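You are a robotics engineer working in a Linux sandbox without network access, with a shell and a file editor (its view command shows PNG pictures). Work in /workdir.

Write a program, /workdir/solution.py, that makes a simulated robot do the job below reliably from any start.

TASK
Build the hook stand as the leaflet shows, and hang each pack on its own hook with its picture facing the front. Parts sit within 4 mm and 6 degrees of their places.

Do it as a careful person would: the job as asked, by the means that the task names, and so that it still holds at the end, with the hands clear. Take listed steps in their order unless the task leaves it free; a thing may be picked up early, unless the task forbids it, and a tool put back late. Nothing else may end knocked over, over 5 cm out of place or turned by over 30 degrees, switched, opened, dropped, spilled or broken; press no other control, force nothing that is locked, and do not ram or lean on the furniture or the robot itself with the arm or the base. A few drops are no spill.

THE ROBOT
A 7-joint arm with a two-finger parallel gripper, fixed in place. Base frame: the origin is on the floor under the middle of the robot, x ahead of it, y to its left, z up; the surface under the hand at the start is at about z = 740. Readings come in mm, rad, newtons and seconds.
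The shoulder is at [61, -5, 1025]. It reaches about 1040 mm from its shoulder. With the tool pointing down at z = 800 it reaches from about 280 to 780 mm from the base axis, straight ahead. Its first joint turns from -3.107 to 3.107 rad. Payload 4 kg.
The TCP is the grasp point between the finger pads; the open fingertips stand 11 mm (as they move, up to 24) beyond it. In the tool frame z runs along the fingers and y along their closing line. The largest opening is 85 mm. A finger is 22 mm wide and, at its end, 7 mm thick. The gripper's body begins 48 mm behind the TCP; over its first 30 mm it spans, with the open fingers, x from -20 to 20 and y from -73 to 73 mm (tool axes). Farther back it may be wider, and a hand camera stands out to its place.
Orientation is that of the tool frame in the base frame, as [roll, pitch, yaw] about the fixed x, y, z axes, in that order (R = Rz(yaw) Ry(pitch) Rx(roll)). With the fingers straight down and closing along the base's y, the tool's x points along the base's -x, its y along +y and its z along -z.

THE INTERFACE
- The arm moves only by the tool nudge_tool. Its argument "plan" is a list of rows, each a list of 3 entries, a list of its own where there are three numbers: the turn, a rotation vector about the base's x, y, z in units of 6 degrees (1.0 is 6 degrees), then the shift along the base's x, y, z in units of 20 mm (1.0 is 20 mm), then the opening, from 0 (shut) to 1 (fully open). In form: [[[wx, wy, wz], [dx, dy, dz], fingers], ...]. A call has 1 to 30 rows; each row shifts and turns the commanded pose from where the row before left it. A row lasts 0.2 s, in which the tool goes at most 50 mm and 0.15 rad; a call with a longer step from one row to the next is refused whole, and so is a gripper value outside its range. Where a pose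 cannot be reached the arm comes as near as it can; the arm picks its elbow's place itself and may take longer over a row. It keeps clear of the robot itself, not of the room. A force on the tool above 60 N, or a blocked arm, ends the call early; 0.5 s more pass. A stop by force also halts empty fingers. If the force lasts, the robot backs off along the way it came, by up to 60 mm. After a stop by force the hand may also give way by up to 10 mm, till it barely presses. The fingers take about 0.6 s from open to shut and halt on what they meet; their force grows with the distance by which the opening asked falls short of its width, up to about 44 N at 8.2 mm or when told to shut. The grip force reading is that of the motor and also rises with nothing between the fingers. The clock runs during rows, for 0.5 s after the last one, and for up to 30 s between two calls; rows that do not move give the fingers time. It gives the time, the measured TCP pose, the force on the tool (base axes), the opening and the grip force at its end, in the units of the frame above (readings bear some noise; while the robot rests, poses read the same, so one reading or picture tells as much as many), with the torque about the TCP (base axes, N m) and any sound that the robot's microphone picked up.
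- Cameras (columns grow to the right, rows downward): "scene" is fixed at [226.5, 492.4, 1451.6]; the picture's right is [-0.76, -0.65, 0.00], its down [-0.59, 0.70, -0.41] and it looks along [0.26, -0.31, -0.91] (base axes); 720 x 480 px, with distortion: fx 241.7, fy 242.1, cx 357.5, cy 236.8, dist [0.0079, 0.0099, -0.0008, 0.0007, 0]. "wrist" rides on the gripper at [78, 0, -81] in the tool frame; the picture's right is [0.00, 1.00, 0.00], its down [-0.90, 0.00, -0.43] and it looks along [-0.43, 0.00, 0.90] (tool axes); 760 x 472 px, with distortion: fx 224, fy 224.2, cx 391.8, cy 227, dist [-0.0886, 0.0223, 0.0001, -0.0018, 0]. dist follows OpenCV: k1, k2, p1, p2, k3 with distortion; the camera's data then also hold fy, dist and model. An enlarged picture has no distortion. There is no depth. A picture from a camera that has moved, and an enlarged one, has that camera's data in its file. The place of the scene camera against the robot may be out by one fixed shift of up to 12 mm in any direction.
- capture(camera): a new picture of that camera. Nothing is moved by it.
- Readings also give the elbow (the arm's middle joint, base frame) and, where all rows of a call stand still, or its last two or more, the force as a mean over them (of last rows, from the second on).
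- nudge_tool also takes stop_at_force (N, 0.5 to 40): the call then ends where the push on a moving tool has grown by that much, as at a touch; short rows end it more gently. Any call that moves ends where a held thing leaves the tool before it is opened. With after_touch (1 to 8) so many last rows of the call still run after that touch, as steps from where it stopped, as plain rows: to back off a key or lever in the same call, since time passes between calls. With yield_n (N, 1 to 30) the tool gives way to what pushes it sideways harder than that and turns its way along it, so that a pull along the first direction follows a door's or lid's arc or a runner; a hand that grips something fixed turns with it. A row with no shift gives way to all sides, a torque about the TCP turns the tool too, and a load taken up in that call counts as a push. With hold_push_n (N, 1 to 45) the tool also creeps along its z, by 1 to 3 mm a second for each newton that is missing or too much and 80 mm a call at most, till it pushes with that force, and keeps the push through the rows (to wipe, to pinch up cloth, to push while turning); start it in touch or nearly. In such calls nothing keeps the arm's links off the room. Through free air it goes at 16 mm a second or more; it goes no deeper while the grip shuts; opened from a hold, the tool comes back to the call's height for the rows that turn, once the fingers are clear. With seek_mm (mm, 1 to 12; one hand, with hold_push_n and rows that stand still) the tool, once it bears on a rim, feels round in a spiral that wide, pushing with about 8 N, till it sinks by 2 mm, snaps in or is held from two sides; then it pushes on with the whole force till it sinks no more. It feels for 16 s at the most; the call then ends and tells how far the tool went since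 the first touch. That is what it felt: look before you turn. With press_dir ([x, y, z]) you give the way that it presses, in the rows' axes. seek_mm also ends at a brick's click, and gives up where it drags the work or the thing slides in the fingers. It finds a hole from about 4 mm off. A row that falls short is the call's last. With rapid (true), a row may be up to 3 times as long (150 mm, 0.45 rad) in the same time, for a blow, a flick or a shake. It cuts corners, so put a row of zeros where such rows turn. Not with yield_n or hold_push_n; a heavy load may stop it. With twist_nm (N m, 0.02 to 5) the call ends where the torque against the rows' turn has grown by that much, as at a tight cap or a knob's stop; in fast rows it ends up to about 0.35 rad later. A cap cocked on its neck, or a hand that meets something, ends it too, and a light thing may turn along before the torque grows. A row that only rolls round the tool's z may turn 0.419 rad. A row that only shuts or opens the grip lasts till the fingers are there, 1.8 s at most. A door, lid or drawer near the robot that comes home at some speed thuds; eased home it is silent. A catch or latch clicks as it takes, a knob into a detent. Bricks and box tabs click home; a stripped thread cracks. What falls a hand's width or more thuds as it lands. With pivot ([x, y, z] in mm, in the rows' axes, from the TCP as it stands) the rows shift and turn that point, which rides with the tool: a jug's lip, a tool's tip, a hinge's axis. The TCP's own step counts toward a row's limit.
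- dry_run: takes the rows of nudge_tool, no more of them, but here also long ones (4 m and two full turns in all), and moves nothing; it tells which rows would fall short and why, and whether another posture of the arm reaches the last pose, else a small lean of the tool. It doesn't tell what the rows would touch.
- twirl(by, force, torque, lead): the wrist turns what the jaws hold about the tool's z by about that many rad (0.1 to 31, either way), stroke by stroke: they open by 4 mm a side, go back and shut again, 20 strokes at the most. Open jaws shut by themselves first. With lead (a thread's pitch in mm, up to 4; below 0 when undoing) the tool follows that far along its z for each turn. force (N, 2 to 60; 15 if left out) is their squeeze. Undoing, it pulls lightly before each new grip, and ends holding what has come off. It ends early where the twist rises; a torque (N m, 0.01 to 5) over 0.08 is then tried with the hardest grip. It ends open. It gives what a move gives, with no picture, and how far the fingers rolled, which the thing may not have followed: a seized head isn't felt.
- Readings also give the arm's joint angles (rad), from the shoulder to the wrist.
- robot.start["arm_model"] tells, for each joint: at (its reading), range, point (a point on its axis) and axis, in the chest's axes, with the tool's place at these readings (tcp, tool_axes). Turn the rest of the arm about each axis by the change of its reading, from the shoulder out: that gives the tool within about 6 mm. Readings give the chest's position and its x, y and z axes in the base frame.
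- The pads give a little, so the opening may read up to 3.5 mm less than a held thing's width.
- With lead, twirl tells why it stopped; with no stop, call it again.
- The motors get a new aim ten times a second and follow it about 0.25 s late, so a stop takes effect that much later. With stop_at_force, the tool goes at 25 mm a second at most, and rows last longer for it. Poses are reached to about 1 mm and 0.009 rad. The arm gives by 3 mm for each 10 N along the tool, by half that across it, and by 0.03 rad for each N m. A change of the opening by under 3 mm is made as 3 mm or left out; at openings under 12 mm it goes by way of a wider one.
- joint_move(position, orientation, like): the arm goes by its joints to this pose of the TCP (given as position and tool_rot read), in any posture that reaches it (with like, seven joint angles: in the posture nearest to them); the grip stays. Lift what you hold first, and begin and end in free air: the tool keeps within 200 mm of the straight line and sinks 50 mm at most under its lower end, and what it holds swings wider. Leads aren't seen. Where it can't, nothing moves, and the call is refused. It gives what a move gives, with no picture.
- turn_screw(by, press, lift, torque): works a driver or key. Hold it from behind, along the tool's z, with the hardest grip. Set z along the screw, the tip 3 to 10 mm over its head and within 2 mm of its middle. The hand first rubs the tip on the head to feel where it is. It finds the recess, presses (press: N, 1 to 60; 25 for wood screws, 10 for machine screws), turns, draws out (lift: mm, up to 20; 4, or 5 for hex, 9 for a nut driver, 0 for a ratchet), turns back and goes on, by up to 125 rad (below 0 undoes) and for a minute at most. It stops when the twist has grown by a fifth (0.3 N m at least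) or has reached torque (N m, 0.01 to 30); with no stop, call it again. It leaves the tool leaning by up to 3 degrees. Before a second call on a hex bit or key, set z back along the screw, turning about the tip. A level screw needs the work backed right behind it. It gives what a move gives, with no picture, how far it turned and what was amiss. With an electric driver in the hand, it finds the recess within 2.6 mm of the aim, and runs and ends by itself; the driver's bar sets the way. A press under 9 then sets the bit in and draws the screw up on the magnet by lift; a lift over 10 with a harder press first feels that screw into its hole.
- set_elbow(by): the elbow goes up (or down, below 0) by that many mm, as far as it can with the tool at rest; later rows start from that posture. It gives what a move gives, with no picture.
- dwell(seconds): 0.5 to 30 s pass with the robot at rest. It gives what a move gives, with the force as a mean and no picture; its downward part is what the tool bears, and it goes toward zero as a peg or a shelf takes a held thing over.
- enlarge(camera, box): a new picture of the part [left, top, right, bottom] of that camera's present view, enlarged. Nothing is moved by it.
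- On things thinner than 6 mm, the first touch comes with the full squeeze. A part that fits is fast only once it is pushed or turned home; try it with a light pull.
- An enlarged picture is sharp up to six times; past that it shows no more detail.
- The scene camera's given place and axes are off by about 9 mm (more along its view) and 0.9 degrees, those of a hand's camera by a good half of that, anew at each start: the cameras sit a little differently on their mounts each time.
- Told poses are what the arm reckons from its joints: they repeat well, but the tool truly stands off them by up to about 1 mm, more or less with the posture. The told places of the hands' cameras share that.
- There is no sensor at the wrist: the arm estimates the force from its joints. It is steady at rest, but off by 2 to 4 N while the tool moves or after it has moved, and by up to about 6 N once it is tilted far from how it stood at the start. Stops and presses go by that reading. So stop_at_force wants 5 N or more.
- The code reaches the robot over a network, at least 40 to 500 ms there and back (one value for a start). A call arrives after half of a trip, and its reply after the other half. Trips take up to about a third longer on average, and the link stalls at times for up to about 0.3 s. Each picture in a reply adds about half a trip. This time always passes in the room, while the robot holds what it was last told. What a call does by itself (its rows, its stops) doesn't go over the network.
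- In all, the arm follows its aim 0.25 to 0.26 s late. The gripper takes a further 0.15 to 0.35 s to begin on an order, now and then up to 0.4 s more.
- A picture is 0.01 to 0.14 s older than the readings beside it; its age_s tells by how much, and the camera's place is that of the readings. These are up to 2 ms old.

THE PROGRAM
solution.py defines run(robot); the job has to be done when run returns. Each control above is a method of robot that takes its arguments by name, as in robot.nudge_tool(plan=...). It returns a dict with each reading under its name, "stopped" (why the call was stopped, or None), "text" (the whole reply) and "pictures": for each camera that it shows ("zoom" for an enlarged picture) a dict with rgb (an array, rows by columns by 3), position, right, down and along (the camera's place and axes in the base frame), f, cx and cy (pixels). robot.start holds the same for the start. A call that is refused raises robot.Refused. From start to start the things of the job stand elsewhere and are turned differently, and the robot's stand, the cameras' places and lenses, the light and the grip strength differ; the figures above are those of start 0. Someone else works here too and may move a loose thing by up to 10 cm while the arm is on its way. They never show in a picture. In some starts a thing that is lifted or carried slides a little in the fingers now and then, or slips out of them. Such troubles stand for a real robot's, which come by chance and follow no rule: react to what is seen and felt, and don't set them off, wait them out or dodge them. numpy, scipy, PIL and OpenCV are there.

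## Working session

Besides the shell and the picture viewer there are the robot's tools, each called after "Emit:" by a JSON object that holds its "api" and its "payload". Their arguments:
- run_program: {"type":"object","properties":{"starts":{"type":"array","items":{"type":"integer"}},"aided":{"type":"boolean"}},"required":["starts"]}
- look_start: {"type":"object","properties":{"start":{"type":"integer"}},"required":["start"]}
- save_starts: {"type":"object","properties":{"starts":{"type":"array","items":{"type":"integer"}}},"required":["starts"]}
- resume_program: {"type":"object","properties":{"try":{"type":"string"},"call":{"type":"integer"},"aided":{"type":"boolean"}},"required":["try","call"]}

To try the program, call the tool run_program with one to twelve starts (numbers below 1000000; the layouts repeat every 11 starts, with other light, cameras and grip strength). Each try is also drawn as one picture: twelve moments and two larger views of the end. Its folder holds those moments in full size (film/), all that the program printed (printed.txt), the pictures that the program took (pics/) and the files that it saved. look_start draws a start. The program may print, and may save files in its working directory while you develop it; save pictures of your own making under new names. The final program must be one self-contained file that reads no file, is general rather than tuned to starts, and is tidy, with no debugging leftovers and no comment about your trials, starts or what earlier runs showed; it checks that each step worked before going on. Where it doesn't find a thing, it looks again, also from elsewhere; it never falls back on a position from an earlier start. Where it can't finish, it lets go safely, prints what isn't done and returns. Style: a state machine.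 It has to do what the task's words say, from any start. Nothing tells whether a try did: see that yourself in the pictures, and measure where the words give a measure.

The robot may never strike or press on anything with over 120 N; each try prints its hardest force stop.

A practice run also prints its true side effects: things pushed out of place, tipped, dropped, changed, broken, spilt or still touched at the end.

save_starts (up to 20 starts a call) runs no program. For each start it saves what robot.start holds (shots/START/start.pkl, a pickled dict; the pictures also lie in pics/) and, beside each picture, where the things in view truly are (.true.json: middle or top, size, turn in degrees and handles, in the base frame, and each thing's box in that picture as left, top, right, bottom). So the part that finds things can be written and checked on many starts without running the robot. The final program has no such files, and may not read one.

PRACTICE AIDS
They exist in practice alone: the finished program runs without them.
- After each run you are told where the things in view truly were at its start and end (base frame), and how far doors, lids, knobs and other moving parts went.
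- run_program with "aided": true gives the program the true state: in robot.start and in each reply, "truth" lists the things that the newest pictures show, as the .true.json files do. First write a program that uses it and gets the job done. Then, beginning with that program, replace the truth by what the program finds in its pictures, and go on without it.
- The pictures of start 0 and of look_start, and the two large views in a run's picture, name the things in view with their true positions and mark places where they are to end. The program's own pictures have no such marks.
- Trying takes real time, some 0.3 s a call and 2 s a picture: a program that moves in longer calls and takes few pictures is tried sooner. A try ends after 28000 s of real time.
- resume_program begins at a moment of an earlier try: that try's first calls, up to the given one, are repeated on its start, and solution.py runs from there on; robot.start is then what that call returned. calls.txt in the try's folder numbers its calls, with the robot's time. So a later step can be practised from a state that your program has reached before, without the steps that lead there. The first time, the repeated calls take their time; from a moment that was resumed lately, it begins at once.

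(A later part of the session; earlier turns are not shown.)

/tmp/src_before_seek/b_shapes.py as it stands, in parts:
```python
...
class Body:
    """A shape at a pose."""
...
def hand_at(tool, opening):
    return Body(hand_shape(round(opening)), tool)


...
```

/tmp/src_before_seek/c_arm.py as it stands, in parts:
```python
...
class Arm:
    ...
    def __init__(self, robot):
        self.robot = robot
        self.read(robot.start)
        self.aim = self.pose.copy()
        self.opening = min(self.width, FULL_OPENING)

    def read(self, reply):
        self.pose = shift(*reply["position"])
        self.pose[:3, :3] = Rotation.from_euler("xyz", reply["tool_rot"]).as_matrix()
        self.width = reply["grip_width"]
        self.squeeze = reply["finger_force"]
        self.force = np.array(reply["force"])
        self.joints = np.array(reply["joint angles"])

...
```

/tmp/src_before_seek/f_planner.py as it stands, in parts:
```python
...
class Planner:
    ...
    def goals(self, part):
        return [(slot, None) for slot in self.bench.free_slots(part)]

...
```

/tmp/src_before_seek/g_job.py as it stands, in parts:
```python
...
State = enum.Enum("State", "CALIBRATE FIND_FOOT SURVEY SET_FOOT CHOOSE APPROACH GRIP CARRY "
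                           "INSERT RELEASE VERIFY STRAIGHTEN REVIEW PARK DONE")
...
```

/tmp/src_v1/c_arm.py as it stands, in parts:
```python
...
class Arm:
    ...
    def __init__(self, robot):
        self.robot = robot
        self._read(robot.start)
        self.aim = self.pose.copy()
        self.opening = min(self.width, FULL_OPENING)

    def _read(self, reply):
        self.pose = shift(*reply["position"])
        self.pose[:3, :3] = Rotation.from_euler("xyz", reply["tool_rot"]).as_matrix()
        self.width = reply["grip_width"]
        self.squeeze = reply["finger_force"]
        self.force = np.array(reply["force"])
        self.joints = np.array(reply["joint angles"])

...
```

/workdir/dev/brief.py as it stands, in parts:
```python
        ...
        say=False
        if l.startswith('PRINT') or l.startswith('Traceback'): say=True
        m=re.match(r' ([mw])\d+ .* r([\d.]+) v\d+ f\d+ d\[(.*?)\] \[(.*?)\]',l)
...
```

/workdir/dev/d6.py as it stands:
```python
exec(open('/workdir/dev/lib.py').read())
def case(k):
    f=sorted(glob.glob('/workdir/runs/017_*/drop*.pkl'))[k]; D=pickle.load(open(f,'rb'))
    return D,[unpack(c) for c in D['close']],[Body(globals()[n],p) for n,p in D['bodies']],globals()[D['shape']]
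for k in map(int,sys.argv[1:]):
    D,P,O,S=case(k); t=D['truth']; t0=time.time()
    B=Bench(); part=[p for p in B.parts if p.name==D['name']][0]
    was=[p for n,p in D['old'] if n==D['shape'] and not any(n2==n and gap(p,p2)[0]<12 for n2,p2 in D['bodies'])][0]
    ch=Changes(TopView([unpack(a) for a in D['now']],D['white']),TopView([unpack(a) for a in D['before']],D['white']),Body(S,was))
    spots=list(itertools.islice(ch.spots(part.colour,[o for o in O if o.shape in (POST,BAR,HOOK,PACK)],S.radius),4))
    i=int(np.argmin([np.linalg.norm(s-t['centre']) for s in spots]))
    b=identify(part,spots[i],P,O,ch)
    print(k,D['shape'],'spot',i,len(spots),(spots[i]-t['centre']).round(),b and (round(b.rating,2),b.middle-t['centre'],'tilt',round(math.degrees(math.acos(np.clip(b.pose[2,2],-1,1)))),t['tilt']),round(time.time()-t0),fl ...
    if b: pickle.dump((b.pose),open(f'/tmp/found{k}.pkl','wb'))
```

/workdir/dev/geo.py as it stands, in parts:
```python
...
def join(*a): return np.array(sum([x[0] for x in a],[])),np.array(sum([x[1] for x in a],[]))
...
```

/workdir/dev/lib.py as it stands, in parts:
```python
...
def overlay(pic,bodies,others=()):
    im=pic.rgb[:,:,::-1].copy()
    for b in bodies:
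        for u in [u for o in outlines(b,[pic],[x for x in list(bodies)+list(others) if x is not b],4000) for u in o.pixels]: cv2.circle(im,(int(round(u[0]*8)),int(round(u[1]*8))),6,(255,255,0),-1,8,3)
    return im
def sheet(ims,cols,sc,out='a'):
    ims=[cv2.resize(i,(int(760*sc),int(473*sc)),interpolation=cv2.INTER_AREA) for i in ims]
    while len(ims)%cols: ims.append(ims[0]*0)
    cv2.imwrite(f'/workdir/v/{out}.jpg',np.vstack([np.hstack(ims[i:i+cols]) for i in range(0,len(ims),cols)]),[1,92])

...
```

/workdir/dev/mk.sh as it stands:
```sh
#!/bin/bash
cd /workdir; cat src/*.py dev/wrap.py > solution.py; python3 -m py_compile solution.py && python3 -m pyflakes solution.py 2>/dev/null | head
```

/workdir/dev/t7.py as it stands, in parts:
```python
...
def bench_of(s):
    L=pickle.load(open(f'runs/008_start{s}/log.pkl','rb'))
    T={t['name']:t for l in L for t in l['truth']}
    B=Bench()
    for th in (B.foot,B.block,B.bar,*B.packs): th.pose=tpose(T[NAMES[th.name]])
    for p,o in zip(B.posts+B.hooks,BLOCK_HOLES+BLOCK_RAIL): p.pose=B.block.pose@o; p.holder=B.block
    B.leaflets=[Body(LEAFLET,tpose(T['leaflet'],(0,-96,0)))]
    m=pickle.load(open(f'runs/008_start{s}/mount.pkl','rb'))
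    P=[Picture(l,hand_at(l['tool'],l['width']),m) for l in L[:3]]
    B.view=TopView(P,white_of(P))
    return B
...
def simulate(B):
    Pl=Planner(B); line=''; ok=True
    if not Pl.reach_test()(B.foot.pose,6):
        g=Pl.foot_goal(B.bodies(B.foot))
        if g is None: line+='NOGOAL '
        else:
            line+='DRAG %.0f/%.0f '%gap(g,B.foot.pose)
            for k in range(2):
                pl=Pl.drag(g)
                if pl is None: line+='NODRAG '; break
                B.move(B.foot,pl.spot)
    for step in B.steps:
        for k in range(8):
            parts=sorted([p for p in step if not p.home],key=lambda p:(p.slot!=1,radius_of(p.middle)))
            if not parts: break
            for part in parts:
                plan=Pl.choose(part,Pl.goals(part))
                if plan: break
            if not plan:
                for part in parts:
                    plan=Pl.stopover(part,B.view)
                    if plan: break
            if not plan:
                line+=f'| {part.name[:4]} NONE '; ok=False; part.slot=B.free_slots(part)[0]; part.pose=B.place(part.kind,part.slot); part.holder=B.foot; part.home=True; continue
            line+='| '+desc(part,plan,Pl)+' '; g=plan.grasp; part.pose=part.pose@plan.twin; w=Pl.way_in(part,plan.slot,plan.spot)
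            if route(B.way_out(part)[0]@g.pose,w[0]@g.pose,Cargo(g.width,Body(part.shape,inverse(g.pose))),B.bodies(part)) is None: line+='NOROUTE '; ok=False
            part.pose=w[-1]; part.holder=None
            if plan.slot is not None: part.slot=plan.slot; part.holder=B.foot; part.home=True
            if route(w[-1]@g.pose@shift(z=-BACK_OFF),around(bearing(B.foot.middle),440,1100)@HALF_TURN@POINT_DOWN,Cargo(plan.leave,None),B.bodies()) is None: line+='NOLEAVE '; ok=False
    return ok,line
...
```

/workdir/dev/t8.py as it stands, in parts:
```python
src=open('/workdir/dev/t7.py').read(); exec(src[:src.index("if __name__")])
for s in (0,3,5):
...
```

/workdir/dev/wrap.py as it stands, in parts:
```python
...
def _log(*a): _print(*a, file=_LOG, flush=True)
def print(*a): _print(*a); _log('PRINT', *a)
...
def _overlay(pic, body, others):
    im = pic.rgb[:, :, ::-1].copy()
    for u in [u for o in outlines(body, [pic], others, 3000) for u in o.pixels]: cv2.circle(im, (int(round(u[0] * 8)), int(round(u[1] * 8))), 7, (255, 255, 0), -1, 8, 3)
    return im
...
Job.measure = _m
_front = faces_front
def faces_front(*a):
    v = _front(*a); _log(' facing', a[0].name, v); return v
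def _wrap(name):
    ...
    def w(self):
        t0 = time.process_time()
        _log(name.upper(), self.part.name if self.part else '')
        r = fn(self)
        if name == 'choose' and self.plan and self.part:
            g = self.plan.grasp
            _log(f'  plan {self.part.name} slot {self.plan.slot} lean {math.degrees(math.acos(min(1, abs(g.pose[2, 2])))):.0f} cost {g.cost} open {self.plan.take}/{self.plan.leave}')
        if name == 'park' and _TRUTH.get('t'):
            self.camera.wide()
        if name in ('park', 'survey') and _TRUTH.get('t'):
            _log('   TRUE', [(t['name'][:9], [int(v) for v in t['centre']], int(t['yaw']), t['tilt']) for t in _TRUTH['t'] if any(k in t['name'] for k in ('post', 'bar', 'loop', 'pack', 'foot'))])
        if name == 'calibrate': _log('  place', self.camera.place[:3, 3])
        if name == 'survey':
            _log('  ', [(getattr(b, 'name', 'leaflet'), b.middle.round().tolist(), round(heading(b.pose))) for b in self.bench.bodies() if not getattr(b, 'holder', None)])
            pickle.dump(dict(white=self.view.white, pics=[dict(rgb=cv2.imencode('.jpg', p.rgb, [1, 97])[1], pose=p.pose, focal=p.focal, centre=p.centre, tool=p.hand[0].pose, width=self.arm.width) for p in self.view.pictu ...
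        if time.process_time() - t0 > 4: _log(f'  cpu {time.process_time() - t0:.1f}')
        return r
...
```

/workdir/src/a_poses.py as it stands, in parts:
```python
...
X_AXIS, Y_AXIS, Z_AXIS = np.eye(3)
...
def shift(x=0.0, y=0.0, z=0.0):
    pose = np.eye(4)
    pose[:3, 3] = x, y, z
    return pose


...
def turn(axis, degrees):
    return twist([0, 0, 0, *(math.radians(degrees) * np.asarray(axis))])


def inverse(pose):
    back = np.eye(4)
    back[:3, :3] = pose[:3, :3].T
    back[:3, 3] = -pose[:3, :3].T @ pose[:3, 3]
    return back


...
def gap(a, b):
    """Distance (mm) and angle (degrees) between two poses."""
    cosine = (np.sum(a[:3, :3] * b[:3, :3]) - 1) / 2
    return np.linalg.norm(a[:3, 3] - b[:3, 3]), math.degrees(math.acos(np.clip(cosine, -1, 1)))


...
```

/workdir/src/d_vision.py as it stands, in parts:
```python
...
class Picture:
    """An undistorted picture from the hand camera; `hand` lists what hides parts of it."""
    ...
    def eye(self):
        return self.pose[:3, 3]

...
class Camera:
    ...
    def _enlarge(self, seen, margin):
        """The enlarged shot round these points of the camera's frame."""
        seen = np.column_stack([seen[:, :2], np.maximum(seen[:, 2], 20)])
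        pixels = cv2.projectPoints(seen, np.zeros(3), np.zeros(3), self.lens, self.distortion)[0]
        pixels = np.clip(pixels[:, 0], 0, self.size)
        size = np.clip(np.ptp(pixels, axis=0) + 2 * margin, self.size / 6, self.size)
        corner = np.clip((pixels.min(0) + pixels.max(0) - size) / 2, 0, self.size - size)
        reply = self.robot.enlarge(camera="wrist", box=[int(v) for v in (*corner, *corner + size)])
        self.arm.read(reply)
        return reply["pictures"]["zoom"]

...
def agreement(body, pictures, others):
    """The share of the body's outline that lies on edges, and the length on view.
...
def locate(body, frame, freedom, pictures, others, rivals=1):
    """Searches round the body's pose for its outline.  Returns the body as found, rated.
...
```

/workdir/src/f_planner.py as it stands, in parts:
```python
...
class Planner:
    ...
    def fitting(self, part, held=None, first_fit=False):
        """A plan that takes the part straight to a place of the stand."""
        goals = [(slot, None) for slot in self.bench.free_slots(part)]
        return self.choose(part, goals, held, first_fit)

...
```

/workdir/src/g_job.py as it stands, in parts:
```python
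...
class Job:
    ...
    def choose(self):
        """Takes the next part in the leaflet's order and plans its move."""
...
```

```bash
cd /workdir && cat > dev/d8.py <<'EOF'
exec(open('/workdir/dev/d6.py').read().split('for k in')[0])
D,P,O,S=case(22); t=D['truth']; ims=[]
for roll in (90,-90):
  for pitch in (2.5,-2.5):
    b=Body(S,shift(*t['centre'])@turn(Z_AXIS,t['yaw'])@turn(Y_AXIS,pitch)@turn(X_AXIS,roll)@shift(*-S.middle))
    print(roll,pitch,agreement(b,P,O),[agreement(b,[p],O)[0].round(2) for p in P],end=' ')
    for off,ask in ((3,2),(9,5),(13,8)):
        f=locate(b,shift(*b.middle),(off,)*3+(ask,)*3,P,O,6); print(round(f.rating,2),f.middle-t['centre'],end=' ')
    print()
    ims.append(overlay(P[1],[b],O))
sheet(ims,2,0.9,'d7')
EOF
export OMP_NUM_THREADS=1; python3 dev/d8.py
```

```text
90 2.5 (np.float64(0.5803760643983269), np.float64(2335.3738457112267)) [np.float64(0.28), np.float64(0.26), np.float64(0.3)] 0.67 [-2.38 -1.79  4.41] 0.67 [-2.36 -1.77  4.44] 0.67 [-2.38 -1.78  4.43] 
90 -2.5 (np.float64(0.35219079049991187), np.float64(2219.5239499891586)) [np.float64(0.24), np.float64(0.24), np.float64(0.28)] 0.6 [0.14 0.45 4.39] 0.67 [-2.18 -1.59  4.4 ] 0.67 [-2.32 -1.72  4.42] 
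-90 2.5 (np.float64(0.43282366988750265), np.float64(2330.3013179297573)) [np.float64(0.25), np.float64(0.26), np.float64(0.36)] 0.5 [-0.79 -1.97 -0.01] 0.54 [0.23 1.57 4.33] 0.49 [-3.29 -1.69  4.17] 
-90 -2.5 (np.float64(0.30445003193148346), np.float64(2282.6226309998315)) [np.float64(0.21), np.float64(0.24), np.float64(0.32)] 0.52 [0.72 0.18 0.53] 0.5 [-3.11 -1.47  4.12] 0.51 [-3.26 -1.67  4.16] 
```

View /workdir/v/d7.jpg

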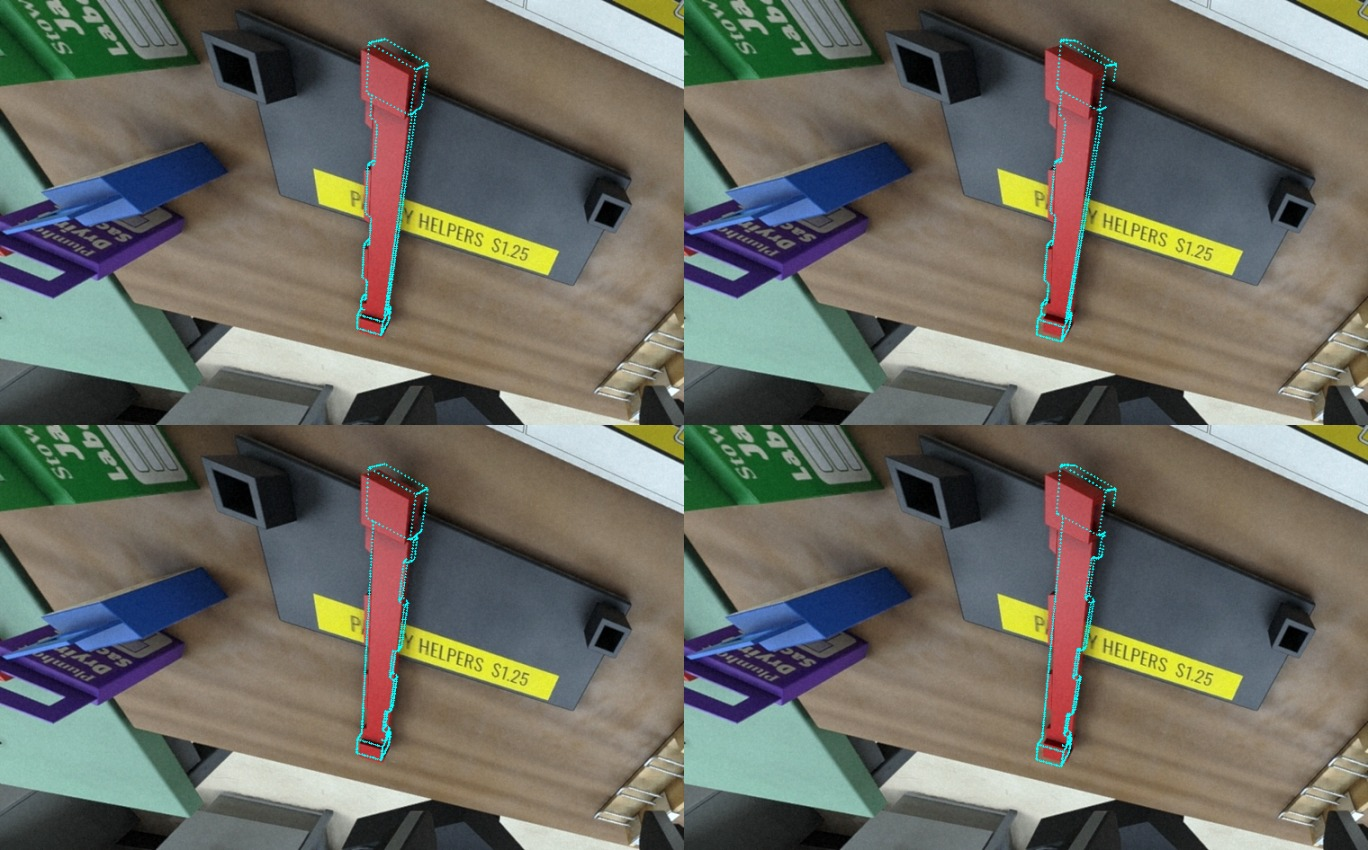

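```bash
cd /workdir && python3 - <<'EOF'
p='dev/wrap.py'; s=open(p).read()
s=s.replace('''_front = faces_front
''','''_identify = identify
def identify(part, spot, pictures, others, changes):
    f = _identify(part, spot, pictures, others, changes); _N[0] += 1
    key = {'po': 'post', 'cr': 'crossbar', 'bl': 'bag clip', 'gr': 'jar label', 'pu': 'sachet', 'ho': 'loop hook'}[part.name[:2]]
    tr = sorted([t for t in _TRUTH.get('t', []) if key in t['name']], key=lambda t: np.linalg.norm(spot - t['centre']))[:1]
    _log(f' seek{_N[0]} {part.name} spot {spot} n{len(pictures)}', f and f'r{f.rating:.2f} at {f.middle} tilt {math.degrees(math.acos(np.clip(f.pose[2, 2], -1, 1))):.0f}', [(t['centre'], t['tilt']) for t in tr])
    cv2.imwrite(f's{_N[0]:03d}.jpg', np.hstack([cv2.resize(_overlay(p, f, others) if f else p.rgb[:, :, ::-1], (570, 354)) for p in pictures]), [1, 85])
    return f
_front = faces_front
''')
s=s.replace("if name == 'choose' and self.plan and self.part:","if name == 'choose' and r in (State.APPROACH, State.CARRY):")
s=s.replace('''cost {g.cost} open {self.plan.take}/{self.plan.leave}')''','''cost {g.cost} w{g.width} open {self.plan.take}/{self.plan.leave}', '' if self.plan.spot is None else f'spot {self.plan.spot[:3, 3]} up {self.plan.spot[2, :3]}')''')
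open(p,'w').write(s)
p='dev/brief.py'; s=open(p).read()
s=s.replace("if l.startswith('PRINT') or","if l.startswith('PRINT') or l.startswith(' seek') or")
open(p,'w').write(s)
p='dev/t7.py'; s=open(p).read()
s=s.replace("P=[Picture(l,hand_at(l['tool'],l['width']),m) for l in L[:3]]","""P=[]
    for l in L[:3]:
        pose=shift(*l['position']); pose[:3,:3]=np.transpose([l['right'],l['down'],l['along']]); P.append(Picture(l,pose@m,[hand_at(l['tool'],l['width'])]))""")
s=s.replace("Pl.choose(part,Pl.goals(part))","Pl.fitting(part)")
open(p,'w').write(s)
EOF
bash dev/mk.sh; export OMP_NUM_THREADS=1; timeout 550 python3 dev/t7.py
```

```text
0 | po0 l-0 c0 o22/22 e79/67 | po1 l-0 c0 o22/22 e89/83 | cr0 l-0 c0 o22/22 e17/73 | ho0 l-10 c10 o22/22 e46/50 | ho1 l-0 c0 o22/22 e30/73 | ho2 l-0 c0 o22/22 e42/76 | gr1 l-0 c0 o22/22 e51/67 | bl0 l-0 c15 o22/22 e71/75 | pu2 l-0 c15 o22/22 e89/66  4.8
1 DRAG 48/0 | po0 l10 c13 o22/22 e84/28 | po1 l10 c13 o22/22 e38/85 | cr0 l-0 c0 o22/22 e34/24 | ho1 l-0 c0 o22/22 e53/23 | ho2 l-0 c0 o22/22 e68/21 | ho0 l10 c13 o22/22 e48/25 | gr1 l20 c26 o22/8 e18/17 | pu2 l-0 c15 o22/22 e82/67 | bl0 l-0 c15 o22/22 e54/65  2.8
2 | po0 l10 c13 o22/22 e62/41 | po1 l20 c26 o22/22 e71/32 | cr0 l-0 c0 o22/22 e33/39 | ho0 l-0 c0 o22/22 e62/28 | ho1 l-0 c0 o22/22 e78/39 | ho2 l-0 c0 o22/22 e71/42 | pu2 l10 c13 o22/22 e57/49 | bl0 l-0 c0 o22/22 e20/73 | gr_SPOT l-50 c50 o14/22 e25/64 | gr1 l-0 c15 o22/22 e54/73  9.7
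3 DRAG 18/0 | po0 l-0 c0 o22/22 e60/62 | po1 l10 c13 o22/22 e69/59 | cr0 l-0 c0 o22/22 e32/62 | ho0 l-0 c0 o22/22 e47/59 | ho1 l-0 c0 o22/22 e61/62 | ho2 l-0 c0 o22/22 e77/62 | pu2 l-0 c0 o22/22 e54/27 | bl0 l-0 c0 o22/22 e84/18 | gr_SPOT l-0 c0 o22/22 e66/58 | gr1 l-0 c15 o22/22 e61/23  3.8
4 | po0 l10 c13 o22/22 e83/30 | po1 l10 c13 o22/22 e37/49 | cr0 l-0 c0 o22/22 e78/60 | ho2 l-0 c0 o22/22 e53/77 | ho1 l-0 c0 o22/22 e68/59 | ho0 l10 c13 o22/22 e48/65 | gr1 l10 c13 o22/22 e67/57 | pu2 l-30 c30 o22/8 e47/43 | bl_SPOT l-30 c30 o22/22 e31/60 | bl0 l-0 c15 o22/22 e94/7  3.8
5 | po1 l-0 c0 o22/22 e89/66 | po0 l-10 c10 o22/22 e88/21 | cr0 l-0 c0 o22/22 e32/25 | ho2 l-0 c0 o22/22 e30/55 | ho1 l-0 c0 o22/22 e41/24 | ho0 l-10 c10 o22/22 e24/25 | gr1 l-0 c0 o22/22 e19/37 | bl0 l-0 c15 o22/22 e80/29 | pu2 l-0 c15 o22/22 e83/77  2.5
6 | po1 l-0 c0 o22/22 e85/60 | po0 l-10 c10 o22/22 e46/38 | cr0 l-0 c0 o22/22 e33/28 | ho1 l-0 c0 o22/22 e38/28 | ho2 l-0 c0 o22/22 e52/46 | ho0 l10 c13 o22/22 e31/29 | gr1 l-10 c10 o22/22 e63/25 | bl0 l-0 c15 o22/22 e89/28 | pu2 l-0 c15 o22/22 e64/75  2.5
7 DRAG 24/0 | po0 l-0 c0 o22/22 e70/56 | po1 l10 c13 o22/22 e79/73 | cr0 l-0 c0 o22/22 e45/65 | ho0 l-0 c0 o22/22 e45/58 | ho1 l-0 c0 o22/22 e59/64 | ho2 l-0 c0 o22/22 e75/67 | pu2 l-0 c0 o22/22 e21/48 | bl0 l-0 c0 o22/22 e54/19 | gr_SPOT l-10 c10 o22/22 e27/48 | gr1 l-0 c15 o22/22 e48/33  3.3
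8 | po0 l-0 c0 o22/22 e81/78 | po1 l10 c13 o22/22 e87/75 | cr0 l-0 c0 o22/22 e56/66 | ho0 l-0 c0 o22/22 e40/70 | ho1 l-0 c0 o22/22 e54/65 | ho2 l-0 c0 o22/22 e70/56 | pu2 l-0 c0 o22/22 e32/18 | bl0 l-10 c10 o22/22 e29/6 | gr_SPOT l-30 c30 o22/22 e34/37 | gr1 l-0 c15 o22/22 e48/38  5.4
9 DRAG 42/0 | po1 l-0 c0 o22/22 e52/24 | po0 l-20 c20 o22/22 e40/42 | cr0 l-20 c35 o22/22 e88/28 | ho2 l-10 c10 o22/22 e24/23 | ho1 l-10 c10 o22/22 e35/14 | ho0 l-20 c20 o22/22 e17/19 | gr1 l-20 c20 o22/8 e5/30 | pu2 l-0 c15 o22/22 e89/59 | bl0 l-20 c35 o22/14 e16/42  3.1
10 | po0 l-0 c0 o22/22 e87/52 | po1 l-0 c0 o22/22 e93/73 | cr0 l-0 c0 o22/22 e23/64 | ho0 l-0 c0 o22/22 e24/57 | ho1 l-0 c0 o22/22 e36/63 | ho2 l-0 c0 o22/22 e49/66 | gr1 l-0 c0 o22/22 e65/74 | pu2 l-0 c15 o22/22 e79/73 | bl0 l-0 c15 o22/22 e82/79  2.8
```

Emit:
{"api": "run_program", "payload": {"starts": [5,8,9,10,3,7], "aided": true}}

```text
start 5: the program crashed; ended at 13 s after 4 calls; force stops 0; side effects: none; picture: runs/019_start5/film.png
truly, at the start (base frame, mm): stand foot middle [337.0, 555.0, 761.0], turned -58.0 degrees; square post middle [483.0, 409.0, 823.0], turned -22.0 degrees; square post middle [465.0, 365.0, 823.0], turned -22.0 degrees; crossbar middle [177.0, 436.0, 752.0], turned -48.0 degrees; loop hook middle [433.0, 322.0, 771.0], turned -112.0 degrees; bag clip pack middle [155.0, 566.0, 792.0], turned -17.0 degrees; loop hook middle [411.0, 268.0, 771.0], turned -112.0 degrees; jar label pack middle [181.0, 690.0, 792.0], turned 116.0 degrees; loop hook middle [389.0, 214.0, 771.0], turned -112.0 degrees; drying sachet pack middle [78.0, 634.0, 792.0], turned -18.0 degrees; sale flash middle [634.0, 182.0, 783.0], turned -45.0 degrees; top rail middle [602.0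, 93.0, 751.0], turned -45.0 degrees; sign stem middle [705.0, 111.0, 781.0], turned 135.0 degrees; hook block middle [441.0, 305.0, 762.0], turned -112.0 degrees; sign frame middle [716.0, 206.0, 799.0], turned -45.0 degrees; fitting block middle [687.0, 178.0, 749.0], turned -45.0 degrees
truly, at the end (base frame, mm): stand foot middle [337.0, 555.0, 761.0], turned -58.0 degrees; square post middle [483.0, 409.0, 823.0], turned -22.0 degrees; square post middle [465.0, 365.0, 823.0], turned -22.0 degrees; crossbar middle [177.0, 436.0, 752.0], turned -48.0 degrees; loop hook middle [433.0, 322.0, 771.0], turned -112.0 degrees; bag clip pack middle [155.0, 566.0, 792.0], turned -17.0 degrees; loop hook middle [411.0, 268.0, 771.0], turned -112.0 degrees; jar label pack middle [181.0, 690.0, 792.0], turned 116.0 degrees; loop hook middle [389.0, 214.0, 771.0], turned -112.0 degrees; drying sachet pack middle [78.0, 634.0, 792.0], turned -18.0 degrees
Traceback (most recent call last):
  File "solution.py", line 2198, in run
    try: Job(_Spy(robot)).run()
         ~~~~~~~~~~~~~~~~~~~~^^
  File "solution.py", line 1590, in run
    state = getattr(self, state.name.lower())()
  File "solution.py", line 2180, in w
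    r = fn(self)
  File "solution.py", line 1843, in calibrate
    pictures = pictures[-1:] + [self.camera.fingers()]
                                ~~~~~~~~~~~~~~~~~~~^^
  File "solution.py", line 537, in fingers
    return Picture(self._enlarge(carry(inverse(self.place), PADS.corners), 24), self.place, [])
                   ~~~~~~~~~~~~~^^^^^^^^^^^^^^^^^^^^^^^^^^^^^^^^^^^^^^^^^^^^^^
  File "solution.py", line 524, in _enlarge
    self.arm.read(reply)
    ~~~~~~~~~~~~~^^^^^^^
  File "solution.py", line 365, in read
    self.pose = shift(*reply["position"])
                       ~~~~~^^^^^^^^^^^^
KeyError: 'position'

start 8: the program crashed; ended at 11 s after 4 calls; force stops 0; side effects: none; picture: runs/019_start8/film.png
truly, at the start (base frame, mm): stand foot middle [297.0, 571.0, 761.0], turned 138.0 degrees; square post middle [558.0, 448.0, 823.0], turned -53.0 degrees; square post middle [520.0, 419.0, 823.0], turned -53.0 degrees; crossbar middle [143.0, 537.0, 752.0], turned 140.0 degrees; loop hook middle [471.0, 398.0, 771.0], turned -143.0 degrees; bag clip pack middle [139.0, 727.0, 792.0], turned -30.0 degrees; loop hook middle [424.0, 363.0, 771.0], turned -143.0 degrees; jar label pack middle [186.0, 759.0, 792.0], turned -134.0 degrees; loop hook middle [378.0, 329.0, 771.0], turned -143.0 degrees; drying sachet pack middle [101.0, 686.0, 792.0], turned -64.0 degrees; top rail middle [602.0, 164.0, 751.0], turned -45.0 degrees; sale flash middle [634.0, 252.0, 783.0], turned -45.0 degrees; sign stem middle [705.0, 182.0, 781.0], turned 135.0 degrees; fitting block middle [687.0, 249.0, 749.0], turned -45.0 degrees; sign frame middle [716.0, 277.0, 799.0], turned -45.0 degrees; sign foot middle [808.0, 86.0, 756.0], turned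 -45.0 degrees
truly, at the end (base frame, mm): stand foot middle [297.0, 571.0, 761.0], turned 138.0 degrees; square post middle [558.0, 448.0, 823.0], turned -53.0 degrees; square post middle [520.0, 419.0, 823.0], turned -53.0 degrees; crossbar middle [143.0, 537.0, 752.0], turned 140.0 degrees; loop hook middle [471.0, 398.0, 771.0], turned -143.0 degrees; bag clip pack middle [139.0, 727.0, 792.0], turned -30.0 degrees; loop hook middle [424.0, 363.0, 771.0], turned -143.0 degrees; jar label pack middle [186.0, 759.0, 792.0], turned -134.0 degrees; loop hook middle [378.0, 329.0, 771.0], turned -143.0 degrees; drying sachet pack middle [101.0, 686.0, 792.0], turned -64.0 degrees
Traceback (most recent call last):
  File "solution.py", line 2198, in run
    try: Job(_Spy(robot)).run()
         ~~~~~~~~~~~~~~~~~~~~^^
  File "solution.py", line 1590, in run
    state = getattr(self, state.name.lower())()
  File "solution.py", line 2180, in w
    r = fn(self)
  File "solution.py", line 1843, in calibrate
    pictures = pictures[-1:] + [self.camera.fingers()]
                                ~~~~~~~~~~~~~~~~~~~^^
  File "solution.py", line 537, in fingers
    return Picture(self._enlarge(carry(inverse(self.place), PADS.corners), 24), self.place, [])
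                   ~~~~~~~~~~~~~^^^^^^^^^^^^^^^^^^^^^^^^^^^^^^^^^^^^^^^^^^^^^^
  File "solution.py", line 524, in _enlarge
    self.arm.read(reply)
    ~~~~~~~~~~~~~^^^^^^^
  File "solution.py", line 365, in read
    self.pose = shift(*reply["position"])
                       ~~~~~^^^^^^^^^^^^
KeyError: 'position'

start 9: the program crashed; ended at 6 s after 3 calls; force stops 0; side effects: none; picture: runs/019_start9/film.png
truly, at the start (base frame, mm): stand foot middle [349.0, 614.0, 761.0], turned -45.0 degrees; square post middle [556.0, 491.0, 823.0], turned -26.0 degrees; square post middle [534.0, 448.0, 823.0], turned -26.0 degrees; crossbar middle [286.0, 463.0, 752.0], turned -72.0 degrees; loop hook middle [499.0, 407.0, 771.0], turned -116.0 degrees; bag clip pack middle [177.0, 695.0, 792.0], turned -95.0 degrees; loop hook middle [473.0, 355.0, 771.0], turned -116.0 degrees; jar label pack middle [184.0, 799.0, 792.0], turned -41.0 degrees; loop hook middle [448.0, 303.0, 771.0], turned -116.0 degrees; drying sachet pack middle [161.0, 598.0, 792.0], turned -128.0 degrees; hook block middle [506.0, 390.0, 762.0], turned -116.0 degrees
truly, at the end (base frame, mm): stand foot middle [349.0, 614.0, 761.0], turned -45.0 degrees; square post middle [556.0, 491.0, 823.0], turned -26.0 degrees; square post middle [534.0, 448.0, 823.0], turned -26.0 degrees; crossbar middle [286.0, 463.0, 752.0], turned -72.0 degrees; loop hook middle [499.0, 407.0, 771.0], turned -116.0 degrees; bag clip pack middle [177.0, 695.0, 792.0], turned -95.0 degrees; loop hook middle [473.0, 355.0, 771.0], turned -116.0 degrees; jar label pack middle [184.0, 799.0, 792.0], turned -41.0 degrees; loop hook middle [448.0, 303.0, 771.0], turned -116.0 degrees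; drying sachet pack middle [161.0, 598.0, 792.0], turned -128.0 degrees
Traceback (most recent call last):
  File "solution.py", line 2198, in run
    try: Job(_Spy(robot)).run()
         ~~~~~~~~~~~~~~~~~~~~^^
  File "solution.py", line 1590, in run
    state = getattr(self, state.name.lower())()
  File "solution.py", line 2180, in w
    r = fn(self)
  File "solution.py", line 1843, in calibrate
    pictures = pictures[-1:] + [self.camera.fingers()]
                                ~~~~~~~~~~~~~~~~~~~^^
  File "solution.py", line 537, in fingers
    return Picture(self._enlarge(carry(inverse(self.place), PADS.corners), 24), self.place, [])
                   ~~~~~~~~~~~~~^^^^^^^^^^^^^^^^^^^^^^^^^^^^^^^^^^^^^^^^^^^^^^
  File "solution.py", line 524, in _enlarge
    self.arm.read(reply)
    ~~~~~~~~~~~~~^^^^^^^
  File "solution.py", line 365, in read
    self.pose = shift(*reply["position"])
                       ~~~~~^^^^^^^^^^^^
KeyError: 'position'

start 10: the program crashed; ended at 7 s after 3 calls; force stops 0; side effects: none; picture: runs/019_start10/film.png
truly, at the start (base frame, mm): stand foot middle [324.0, 491.0, 761.0], turned -42.0 degrees; square post middle [550.0, 316.0, 823.0], turned -44.0 degrees; square post middle [517.0, 282.0, 823.0], turned -44.0 degrees; crossbar middle [205.0, 389.0, 752.0], turned 151.0 degrees; loop hook middle [471.0, 253.0, 771.0], turned -134.0 degrees; bag clip pack middle [141.0, 578.0, 792.0], turned -10.0 degrees; loop hook middle [431.0, 211.0, 771.0], turned -134.0 degrees; jar label pack middle [210.0, 637.0, 792.0], turned 71.0 degrees; loop hook middle [391.0, 169.0, 771.0], turned -134.0 degrees; drying sachet pack middle [67.0, 570.0, 792.0], turned 112.0 degrees; hook block middle [473.0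, 235.0, 762.0], turned -134.0 degrees; leaflet middle [435.0, 663.0, 873.0], turned -39.0 degrees
truly, at the end (base frame, mm): stand foot middle [324.0, 491.0, 761.0], turned -42.0 degrees; square post middle [550.0, 316.0, 823.0], turned -44.0 degrees; square post middle [517.0, 282.0, 823.0], turned -44.0 degrees; crossbar middle [205.0, 389.0, 752.0], turned 151.0 degrees; loop hook middle [471.0, 253.0, 771.0], turned -134.0 degrees; bag clip pack middle [141.0, 578.0, 792.0], turned -10.0 degrees; loop hook middle [431.0, 211.0, 771.0], turned -134.0 degrees; jar label pack middle [210.0, 637.0, 792.0], turned 71.0 degrees; loop hook middle [391.0, 169.0, 771.0], turned -134.0 degrees; drying sachet pack middle [67.0, 570.0, 792.0], turned 112.0 degrees
Traceback (most recent call last):
  File "solution.py", line 2198, in run
    try: Job(_Spy(robot)).run()
         ~~~~~~~~~~~~~~~~~~~~^^
  File "solution.py", line 1590, in run
    state = getattr(self, state.name.lower())()
  File "solution.py", line 2180, in w
    r = fn(self)
  File "solution.py", line 1843, in calibrate
    pictures = pictures[-1:] + [self.camera.fingers()]
                                ~~~~~~~~~~~~~~~~~~~^^
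  File "solution.py", line 537, in fingers
    return Picture(self._enlarge(carry(inverse(self.place), PADS.corners), 24), self.place, [])
                   ~~~~~~~~~~~~~^^^^^^^^^^^^^^^^^^^^^^^^^^^^^^^^^^^^^^^^^^^^^^
  File "solution.py", line 524, in _enlarge
    self.arm.read(reply)
    ~~~~~~~~~~~~~^^^^^^^
  File "solution.py", line 365, in read
    self.pose = shift(*reply["position"])
                       ~~~~~^^^^^^^^^^^^
KeyError: 'position'

start 3: the program crashed; ended at 7 s after 3 calls; force stops 0; side effects: none; picture: runs/019_start3/film.png
truly, at the start (base frame, mm): stand foot middle [460.0, 511.0, 761.0], turned 145.0 degrees; square post middle [673.0, 322.0, 823.0], turned -56.0 degrees; square post middle [633.0, 295.0, 823.0], turned -56.0 degrees; crossbar middle [309.0, 375.0, 752.0], turned -41.0 degrees; loop hook middle [582.0, 277.0, 771.0], turned -146.0 degrees; bag clip pack middle [202.0, 590.0, 792.0], turned -68.0 degrees; loop hook middle [534.0, 245.0, 771.0], turned -146.0 degrees; jar label pack middle [279.0, 615.0, 792.0], turned -25.0 degrees; loop hook middle [486.0, 213.0, 771.0], turned -146.0 degrees; drying sachet pack middle [266.0, 523.0, 792.0], turned -61.0 degrees; hook block middle [579.0, 259.0, 762.0], turned -146.0 degrees; sale flash middle [740.0, 146.0, 783.0], turned -45.0 degrees
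truly, at the end (base frame, mm): stand foot middle [460.0, 511.0, 761.0], turned 145.0 degrees; square post middle [673.0, 322.0, 823.0], turned -56.0 degrees; square post middle [633.0, 295.0, 823.0], turned -56.0 degrees; crossbar middle [309.0, 375.0, 752.0], turned -41.0 degrees; loop hook middle [582.0, 277.0, 771.0], turned -146.0 degrees; bag clip pack middle [202.0, 590.0, 792.0], turned -68.0 degrees; loop hook middle [534.0, 245.0, 771.0], turned -146.0 degrees; jar label pack middle [279.0, 615.0, 792.0], turned -25.0 degrees; loop hook middle [486.0, 213.0, 771.0], turned -146.0 degrees; drying sachet pack middle [266.0, 523.0, 792.0], turned -61.0 degrees
Traceback (most recent call last):
  File "solution.py", line 2198, in run
    try: Job(_Spy(robot)).run()
         ~~~~~~~~~~~~~~~~~~~~^^
  File "solution.py", line 1590, in run
    state = getattr(self, state.name.lower())()
  File "solution.py", line 2180, in w
    r = fn(self)
  File "solution.py", line 1843, in calibrate
    pictures = pictures[-1:] + [self.camera.fingers()]
                                ~~~~~~~~~~~~~~~~~~~^^
  File "solution.py", line 537, in fingers
    return Picture(self._enlarge(carry(inverse(self.place), PADS.corners), 24), self.place, [])
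                   ~~~~~~~~~~~~~^^^^^^^^^^^^^^^^^^^^^^^^^^^^^^^^^^^^^^^^^^^^^^
  File "solution.py", line 524, in _enlarge
    self.arm.read(reply)
    ~~~~~~~~~~~~~^^^^^^^
  File "solution.py", line 365, in read
    self.pose = shift(*reply["position"])
                       ~~~~~^^^^^^^^^^^^
KeyError: 'position'

start 7: the program crashed; ended at 6 s after 3 calls; force stops 0; side effects: none; picture: runs/019_start7/film.png
truly, at the start (base frame, mm): stand foot middle [395.0, 550.0, 761.0], turned 160.0 degrees; square post middle [621.0, 385.0, 823.0], turned -44.0 degrees; square post middle [587.0, 351.0, 823.0], turned -44.0 degrees; crossbar middle [322.0, 426.0, 752.0], turned -43.0 degrees; loop hook middle [541.0, 323.0, 771.0], turned -134.0 degrees; bag clip pack middle [199.0, 650.0, 792.0], turned -75.0 degrees; loop hook middle [501.0, 282.0, 771.0], turned -134.0 degrees; jar label pack middle [237.0, 712.0, 792.0], turned -56.0 degrees; loop hook middle [460.0, 240.0, 771.0], turned -134.0 degrees; drying sachet pack middle [159.0, 528.0, 792.0], turned -34.0 degrees; hook block middle [542.0, 305.0, 762.0], turned -134.0 degrees
truly, at the end (base frame, mm): stand foot middle [395.0, 550.0, 761.0], turned 160.0 degrees; square post middle [621.0, 385.0, 823.0], turned -44.0 degrees; square post middle [587.0, 351.0, 823.0], turned -44.0 degrees; crossbar middle [322.0, 426.0, 752.0], turned -43.0 degrees; loop hook middle [541.0, 323.0, 771.0], turned -134.0 degrees; bag clip pack middle [199.0, 650.0, 792.0], turned -75.0 degrees; loop hook middle [501.0, 282.0, 771.0], turned -134.0 degrees; jar label pack middle [237.0, 712.0, 792.0], turned -56.0 degrees; loop hook middle [460.0, 240.0, 771.0], turned -134.0 degrees;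 drying sachet pack middle [159.0, 528.0, 792.0], turned -34.0 degrees
Traceback (most recent call last):
  File "solution.py", line 2198, in run
    try: Job(_Spy(robot)).run()
         ~~~~~~~~~~~~~~~~~~~~^^
  File "solution.py", line 1590, in run
    state = getattr(self, state.name.lower())()
  File "solution.py", line 2180, in w
    r = fn(self)
  File "solution.py", line 1843, in calibrate
    pictures = pictures[-1:] + [self.camera.fingers()]
                                ~~~~~~~~~~~~~~~~~~~^^
  File "solution.py", line 537, in fingers
    return Picture(self._enlarge(carry(inverse(self.place), PADS.corners), 24), self.place, [])
                   ~~~~~~~~~~~~~^^^^^^^^^^^^^^^^^^^^^^^^^^^^^^^^^^^^^^^^^^^^^^
  File "solution.py", line 524, in _enlarge
    self.arm.read(reply)
    ~~~~~~~~~~~~~^^^^^^^
  File "solution.py", line 365, in read
    self.pose = shift(*reply["position"])
                       ~~~~~^^^^^^^^^^^^
KeyError: 'position'
```

```bash
cd /workdir && cat > dev/c10.py <<'EOF'
exec(open('/workdir/dev/lib.py').read())
I=np.eye(4)
for s in (11,21,16,2,8):
    D=pickle.load(open(f'runs/018_start{s}/cal.pkl','rb')); print(s)
    f0=D['fingers'][2]; tp=inverse(f0['tool'])@f0['pose']
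    for name in ('fingers','cal','extra','wide'):
        out=[]
        for f in D[name]:
            d=inverse(tp)@inverse(f['tool'])@f['pose']; out.append(f"{np.linalg.norm(d[:3,3]):.1f}/{gap(d,I)[1]:.2f}")
        print('  ',name,' '.join(out))
EOF
python3 dev/c10.py; grep -n "class Camera" -A32 /tmp/src_before_seek/d_vision.py | head -5; head -12 runs/018_start21/log.txt | cut -c1-200; head -8 runs/018_start21/calls.txt | cut -c1-250; ls runs/018_start21/pics | head -5; cat runs/018_start21/pics/$(ls runs/018_start21/pics | grep json | sed -n 3p)
```

```text
11
   fingers 0.2/0.00 0.0/0.00 0.0/0.00 1.3/0.14
   cal 0.3/0.04 1.7/0.12 1.8/0.19 0.6/0.02 1.2/0.13 1.3/0.14
   extra 0.3/0.10 0.8/0.07
   wide 0.9/0.09 0.4/0.09 0.5/0.05
21
   fingers 0.1/0.08 0.0/0.00 0.0/0.00 0.7/0.10
   cal 1.0/0.14 1.4/0.03 1.3/0.06 1.0/0.14 0.4/0.07 0.7/0.09
   extra 0.6/0.11 1.2/0.12
   wide 1.0/0.13 0.8/0.06 0.7/0.06
16
   fingers 0.1/0.00 0.0/0.00 0.0/0.00 1.2/0.14
   cal 0.5/0.06 1.0/0.18 1.7/0.15 0.4/0.03 1.1/0.16 1.2/0.14
   extra 0.6/0.07 0.6/0.08
   wide 0.9/0.08 0.8/0.05 0.5/0.05
2
   fingers 0.2/0.00 0.1/0.00 0.0/0.00 1.2/0.15
   cal 0.9/0.08 1.5/0.06 1.5/0.11 0.6/0.08 1.1/0.13 1.2/0.16
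   extra 0.3/0.06 1.0/0.06
   wide 1.4/0.13 0.9/0.12 0.6/0.05
8
   fingers 0.2/0.06 0.0/0.00 0.0/0.00 1.9/0.03
   cal 1.2/0.12 2.0/0.13 2.0/0.07 0.7/0.09 0.8/0.16 1.8/0.04
   extra 0.4/0.03 1.0/0.01
   wide 0.7/0.05 0.5/0.08 0.3/0.06
81:class Camera:
82-    """Takes enlarged pictures with the hand camera; `place` is its pose in the tool frame."""
83-
84-    def __init__(self, robot, arm):
85-        self.robot, self.arm = robot, arm
FIND_FOOT 
   #1 t1 nudge n4 gNone p[ 402.9  130.1 1130.5] F[ 0.4 -0.5 -0.8] w85.2 f0.1 dq0.98 e16 
   #2 t10 joint n0 gNone p[ 471.4  156.6 1269.8] F[-1.2 -1.9 -0.1] w85.2 f0.0 dq0.02 e12 
   #3 t11 nudge n3 gNone p[ 471.4  155.2 1270.2] F[-1.2  0.2  0.1] w85.2 f0.0 dq0.02 e12 
   #6 t17 nudge n2 gNone p[ 471.4  155.3 1270.2] F[-0.7 -0.9  0.6] w45.2 f0.1 dq0.02 e12 
   #7 t18 nudge n2 gNone p[ 471.4  155.3 1270.2] F[-0.7 -0.9  0.4] w45.2 f0.1 dq0.02 e12 
   #9 t20 nudge n2 gNone p[ 471.4  155.3 1270.2] F[-0.8 -0.7  0.7] w85.2 f0.0 dq0.02 e12 
   #10 t21 nudge n2 gNone p[ 471.4  155.3 1270.2] F[-0.7 -0.7  0.5] w85.2 f0.0 dq0.02 e12 
   #12 t25 nudge n15 gNone p[ 292.   448.1 1160.1] F[-0.2 -1.5 -0.4] w85.2 f0.1 dq0.27 e19 
   #14 t30 nudge n15 gNone p[ 269.4  405.6 1044.9] F[ 0.1 -0.4 -0.1] w85.2 f0.2 dq0.62 e89 
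   #16 t32 nudge n8 gNone p[ 246.5  359.5 1045.6] F[1.2 0.  0.2] w85.2 f0.0 dq0.74 e51 
   #18 t38 nudge n20 gNone p[ 292.4  448.1 1044.6] F[-1.   0.  -0.2] w85.2 f0.1 dq0.33 e62 
1 1.4 s nudge_tool
2 9.8 s joint_move
3 11.2 s nudge_tool
4 11.5 s enlarge
5 14.8 s enlarge
6 16.8 s nudge_tool
7 18.0 s nudge_tool
8 18.2 s enlarge
000_scene.json
000_scene.png
000_wrist.json
000_wrist.png
005_zoom.json
{"position": [529.3, 176.6, 1363.9], "right": [0.3581, -0.9337, -0.0003], "down": [-0.8997, -0.3451, 0.2672], "along": [-0.2497, -0.0955, -0.9636], "f": 412.1, "cx": 380.4, "cy": 435.5, "age_s": 0.124}
```

```bash
cd /workdir && python3 - <<'EOF'
p='src/d_vision.py'; s=open(p).read()
s=s.replace("        self.arm.read(reply)\n        return reply","        return reply")
open(p,'w').write(s)
p='src/c_arm.py'; s=open(p).read()
s=s.replace("self.read(","self._read(").replace("def read(","def _read(")
open(p,'w').write(s)
EOF
bash dev/mk.sh; grep -n "\.read(" src/*.py
```

```text
(no output)
```

Emit:
{"api": "run_program", "payload": {"starts": [5], "aided": true}}

```text
start 5: the program ran to its end; ended at 610 s after 227 calls; force stops 0; side effects: none; picture: runs/020_start5/film.png
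truly, at the start (base frame, mm): stand foot middle [337.0, 555.0, 761.0], turned -58.0 degrees; square post middle [483.0, 409.0, 823.0], turned -22.0 degrees; square post middle [465.0, 365.0, 823.0], turned -22.0 degrees; crossbar middle [177.0, 436.0, 752.0], turned -48.0 degrees; loop hook middle [433.0, 322.0, 771.0], turned -112.0 degrees; bag clip pack middle [155.0, 566.0, 792.0], turned -17.0 degrees; loop hook middle [411.0, 268.0, 771.0], turned -112.0 degrees; jar label pack middle [181.0, 690.0, 792.0], turned 116.0 degrees; loop hook middle [389.0, 214.0, 771.0], turned -112.0 degrees; drying sachet pack middle [78.0, 634.0, 792.0], turned -18.0 degrees; sale flash middle [634.0, 182.0, 783.0], turned -45.0 degrees; top rail middle [602.0, 93.0, 751.0], turned -45.0 degrees; sign stem middle [705.0, 111.0, 781.0], turned 135.0 degrees; hook block middle [441.0, 305.0, 762.0], turned -112.0 degrees; sign frame middle [716.0, 206.0, 799.0], turned -45.0 degrees; fitting block middle [687.0, 178.0, 749.0], turned -45.0 degrees
truly, at the end (base frame, mm): stand foot middle [337.0, 555.0, 761.0], turned -58.0 degrees; square post middle [306.0, 671.0, 827.0], turned 32.0 degrees; square post middle [427.0, 476.0, 827.0], turned 32.0 degrees; crossbar middle [366.0, 573.0, 895.0], turned 122.0 degrees; loop hook middle [302.0, 619.0, 887.0], turned -58.0 degrees; bag clip pack middle [303.0, 618.0, 836.0], turned -58.0 degrees; loop hook middle [340.0, 557.0, 887.0], turned -58.0 degrees; jar label pack middle [337.0, 556.0, 836.0], turned -58.0 degrees; loop hook middle [378.0, 497.0, 887.0], turned -58.0 degrees; drying sachet pack middle [378.0, 496.0, 836.0], turned -58.0 degrees
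truly, parts that move: yellow mailer right inner wall turns from 90 (shut) to 0 (open) degrees: 0 at the start, 0 to 0 on the way, 0 at the end
The stand is complete.
```

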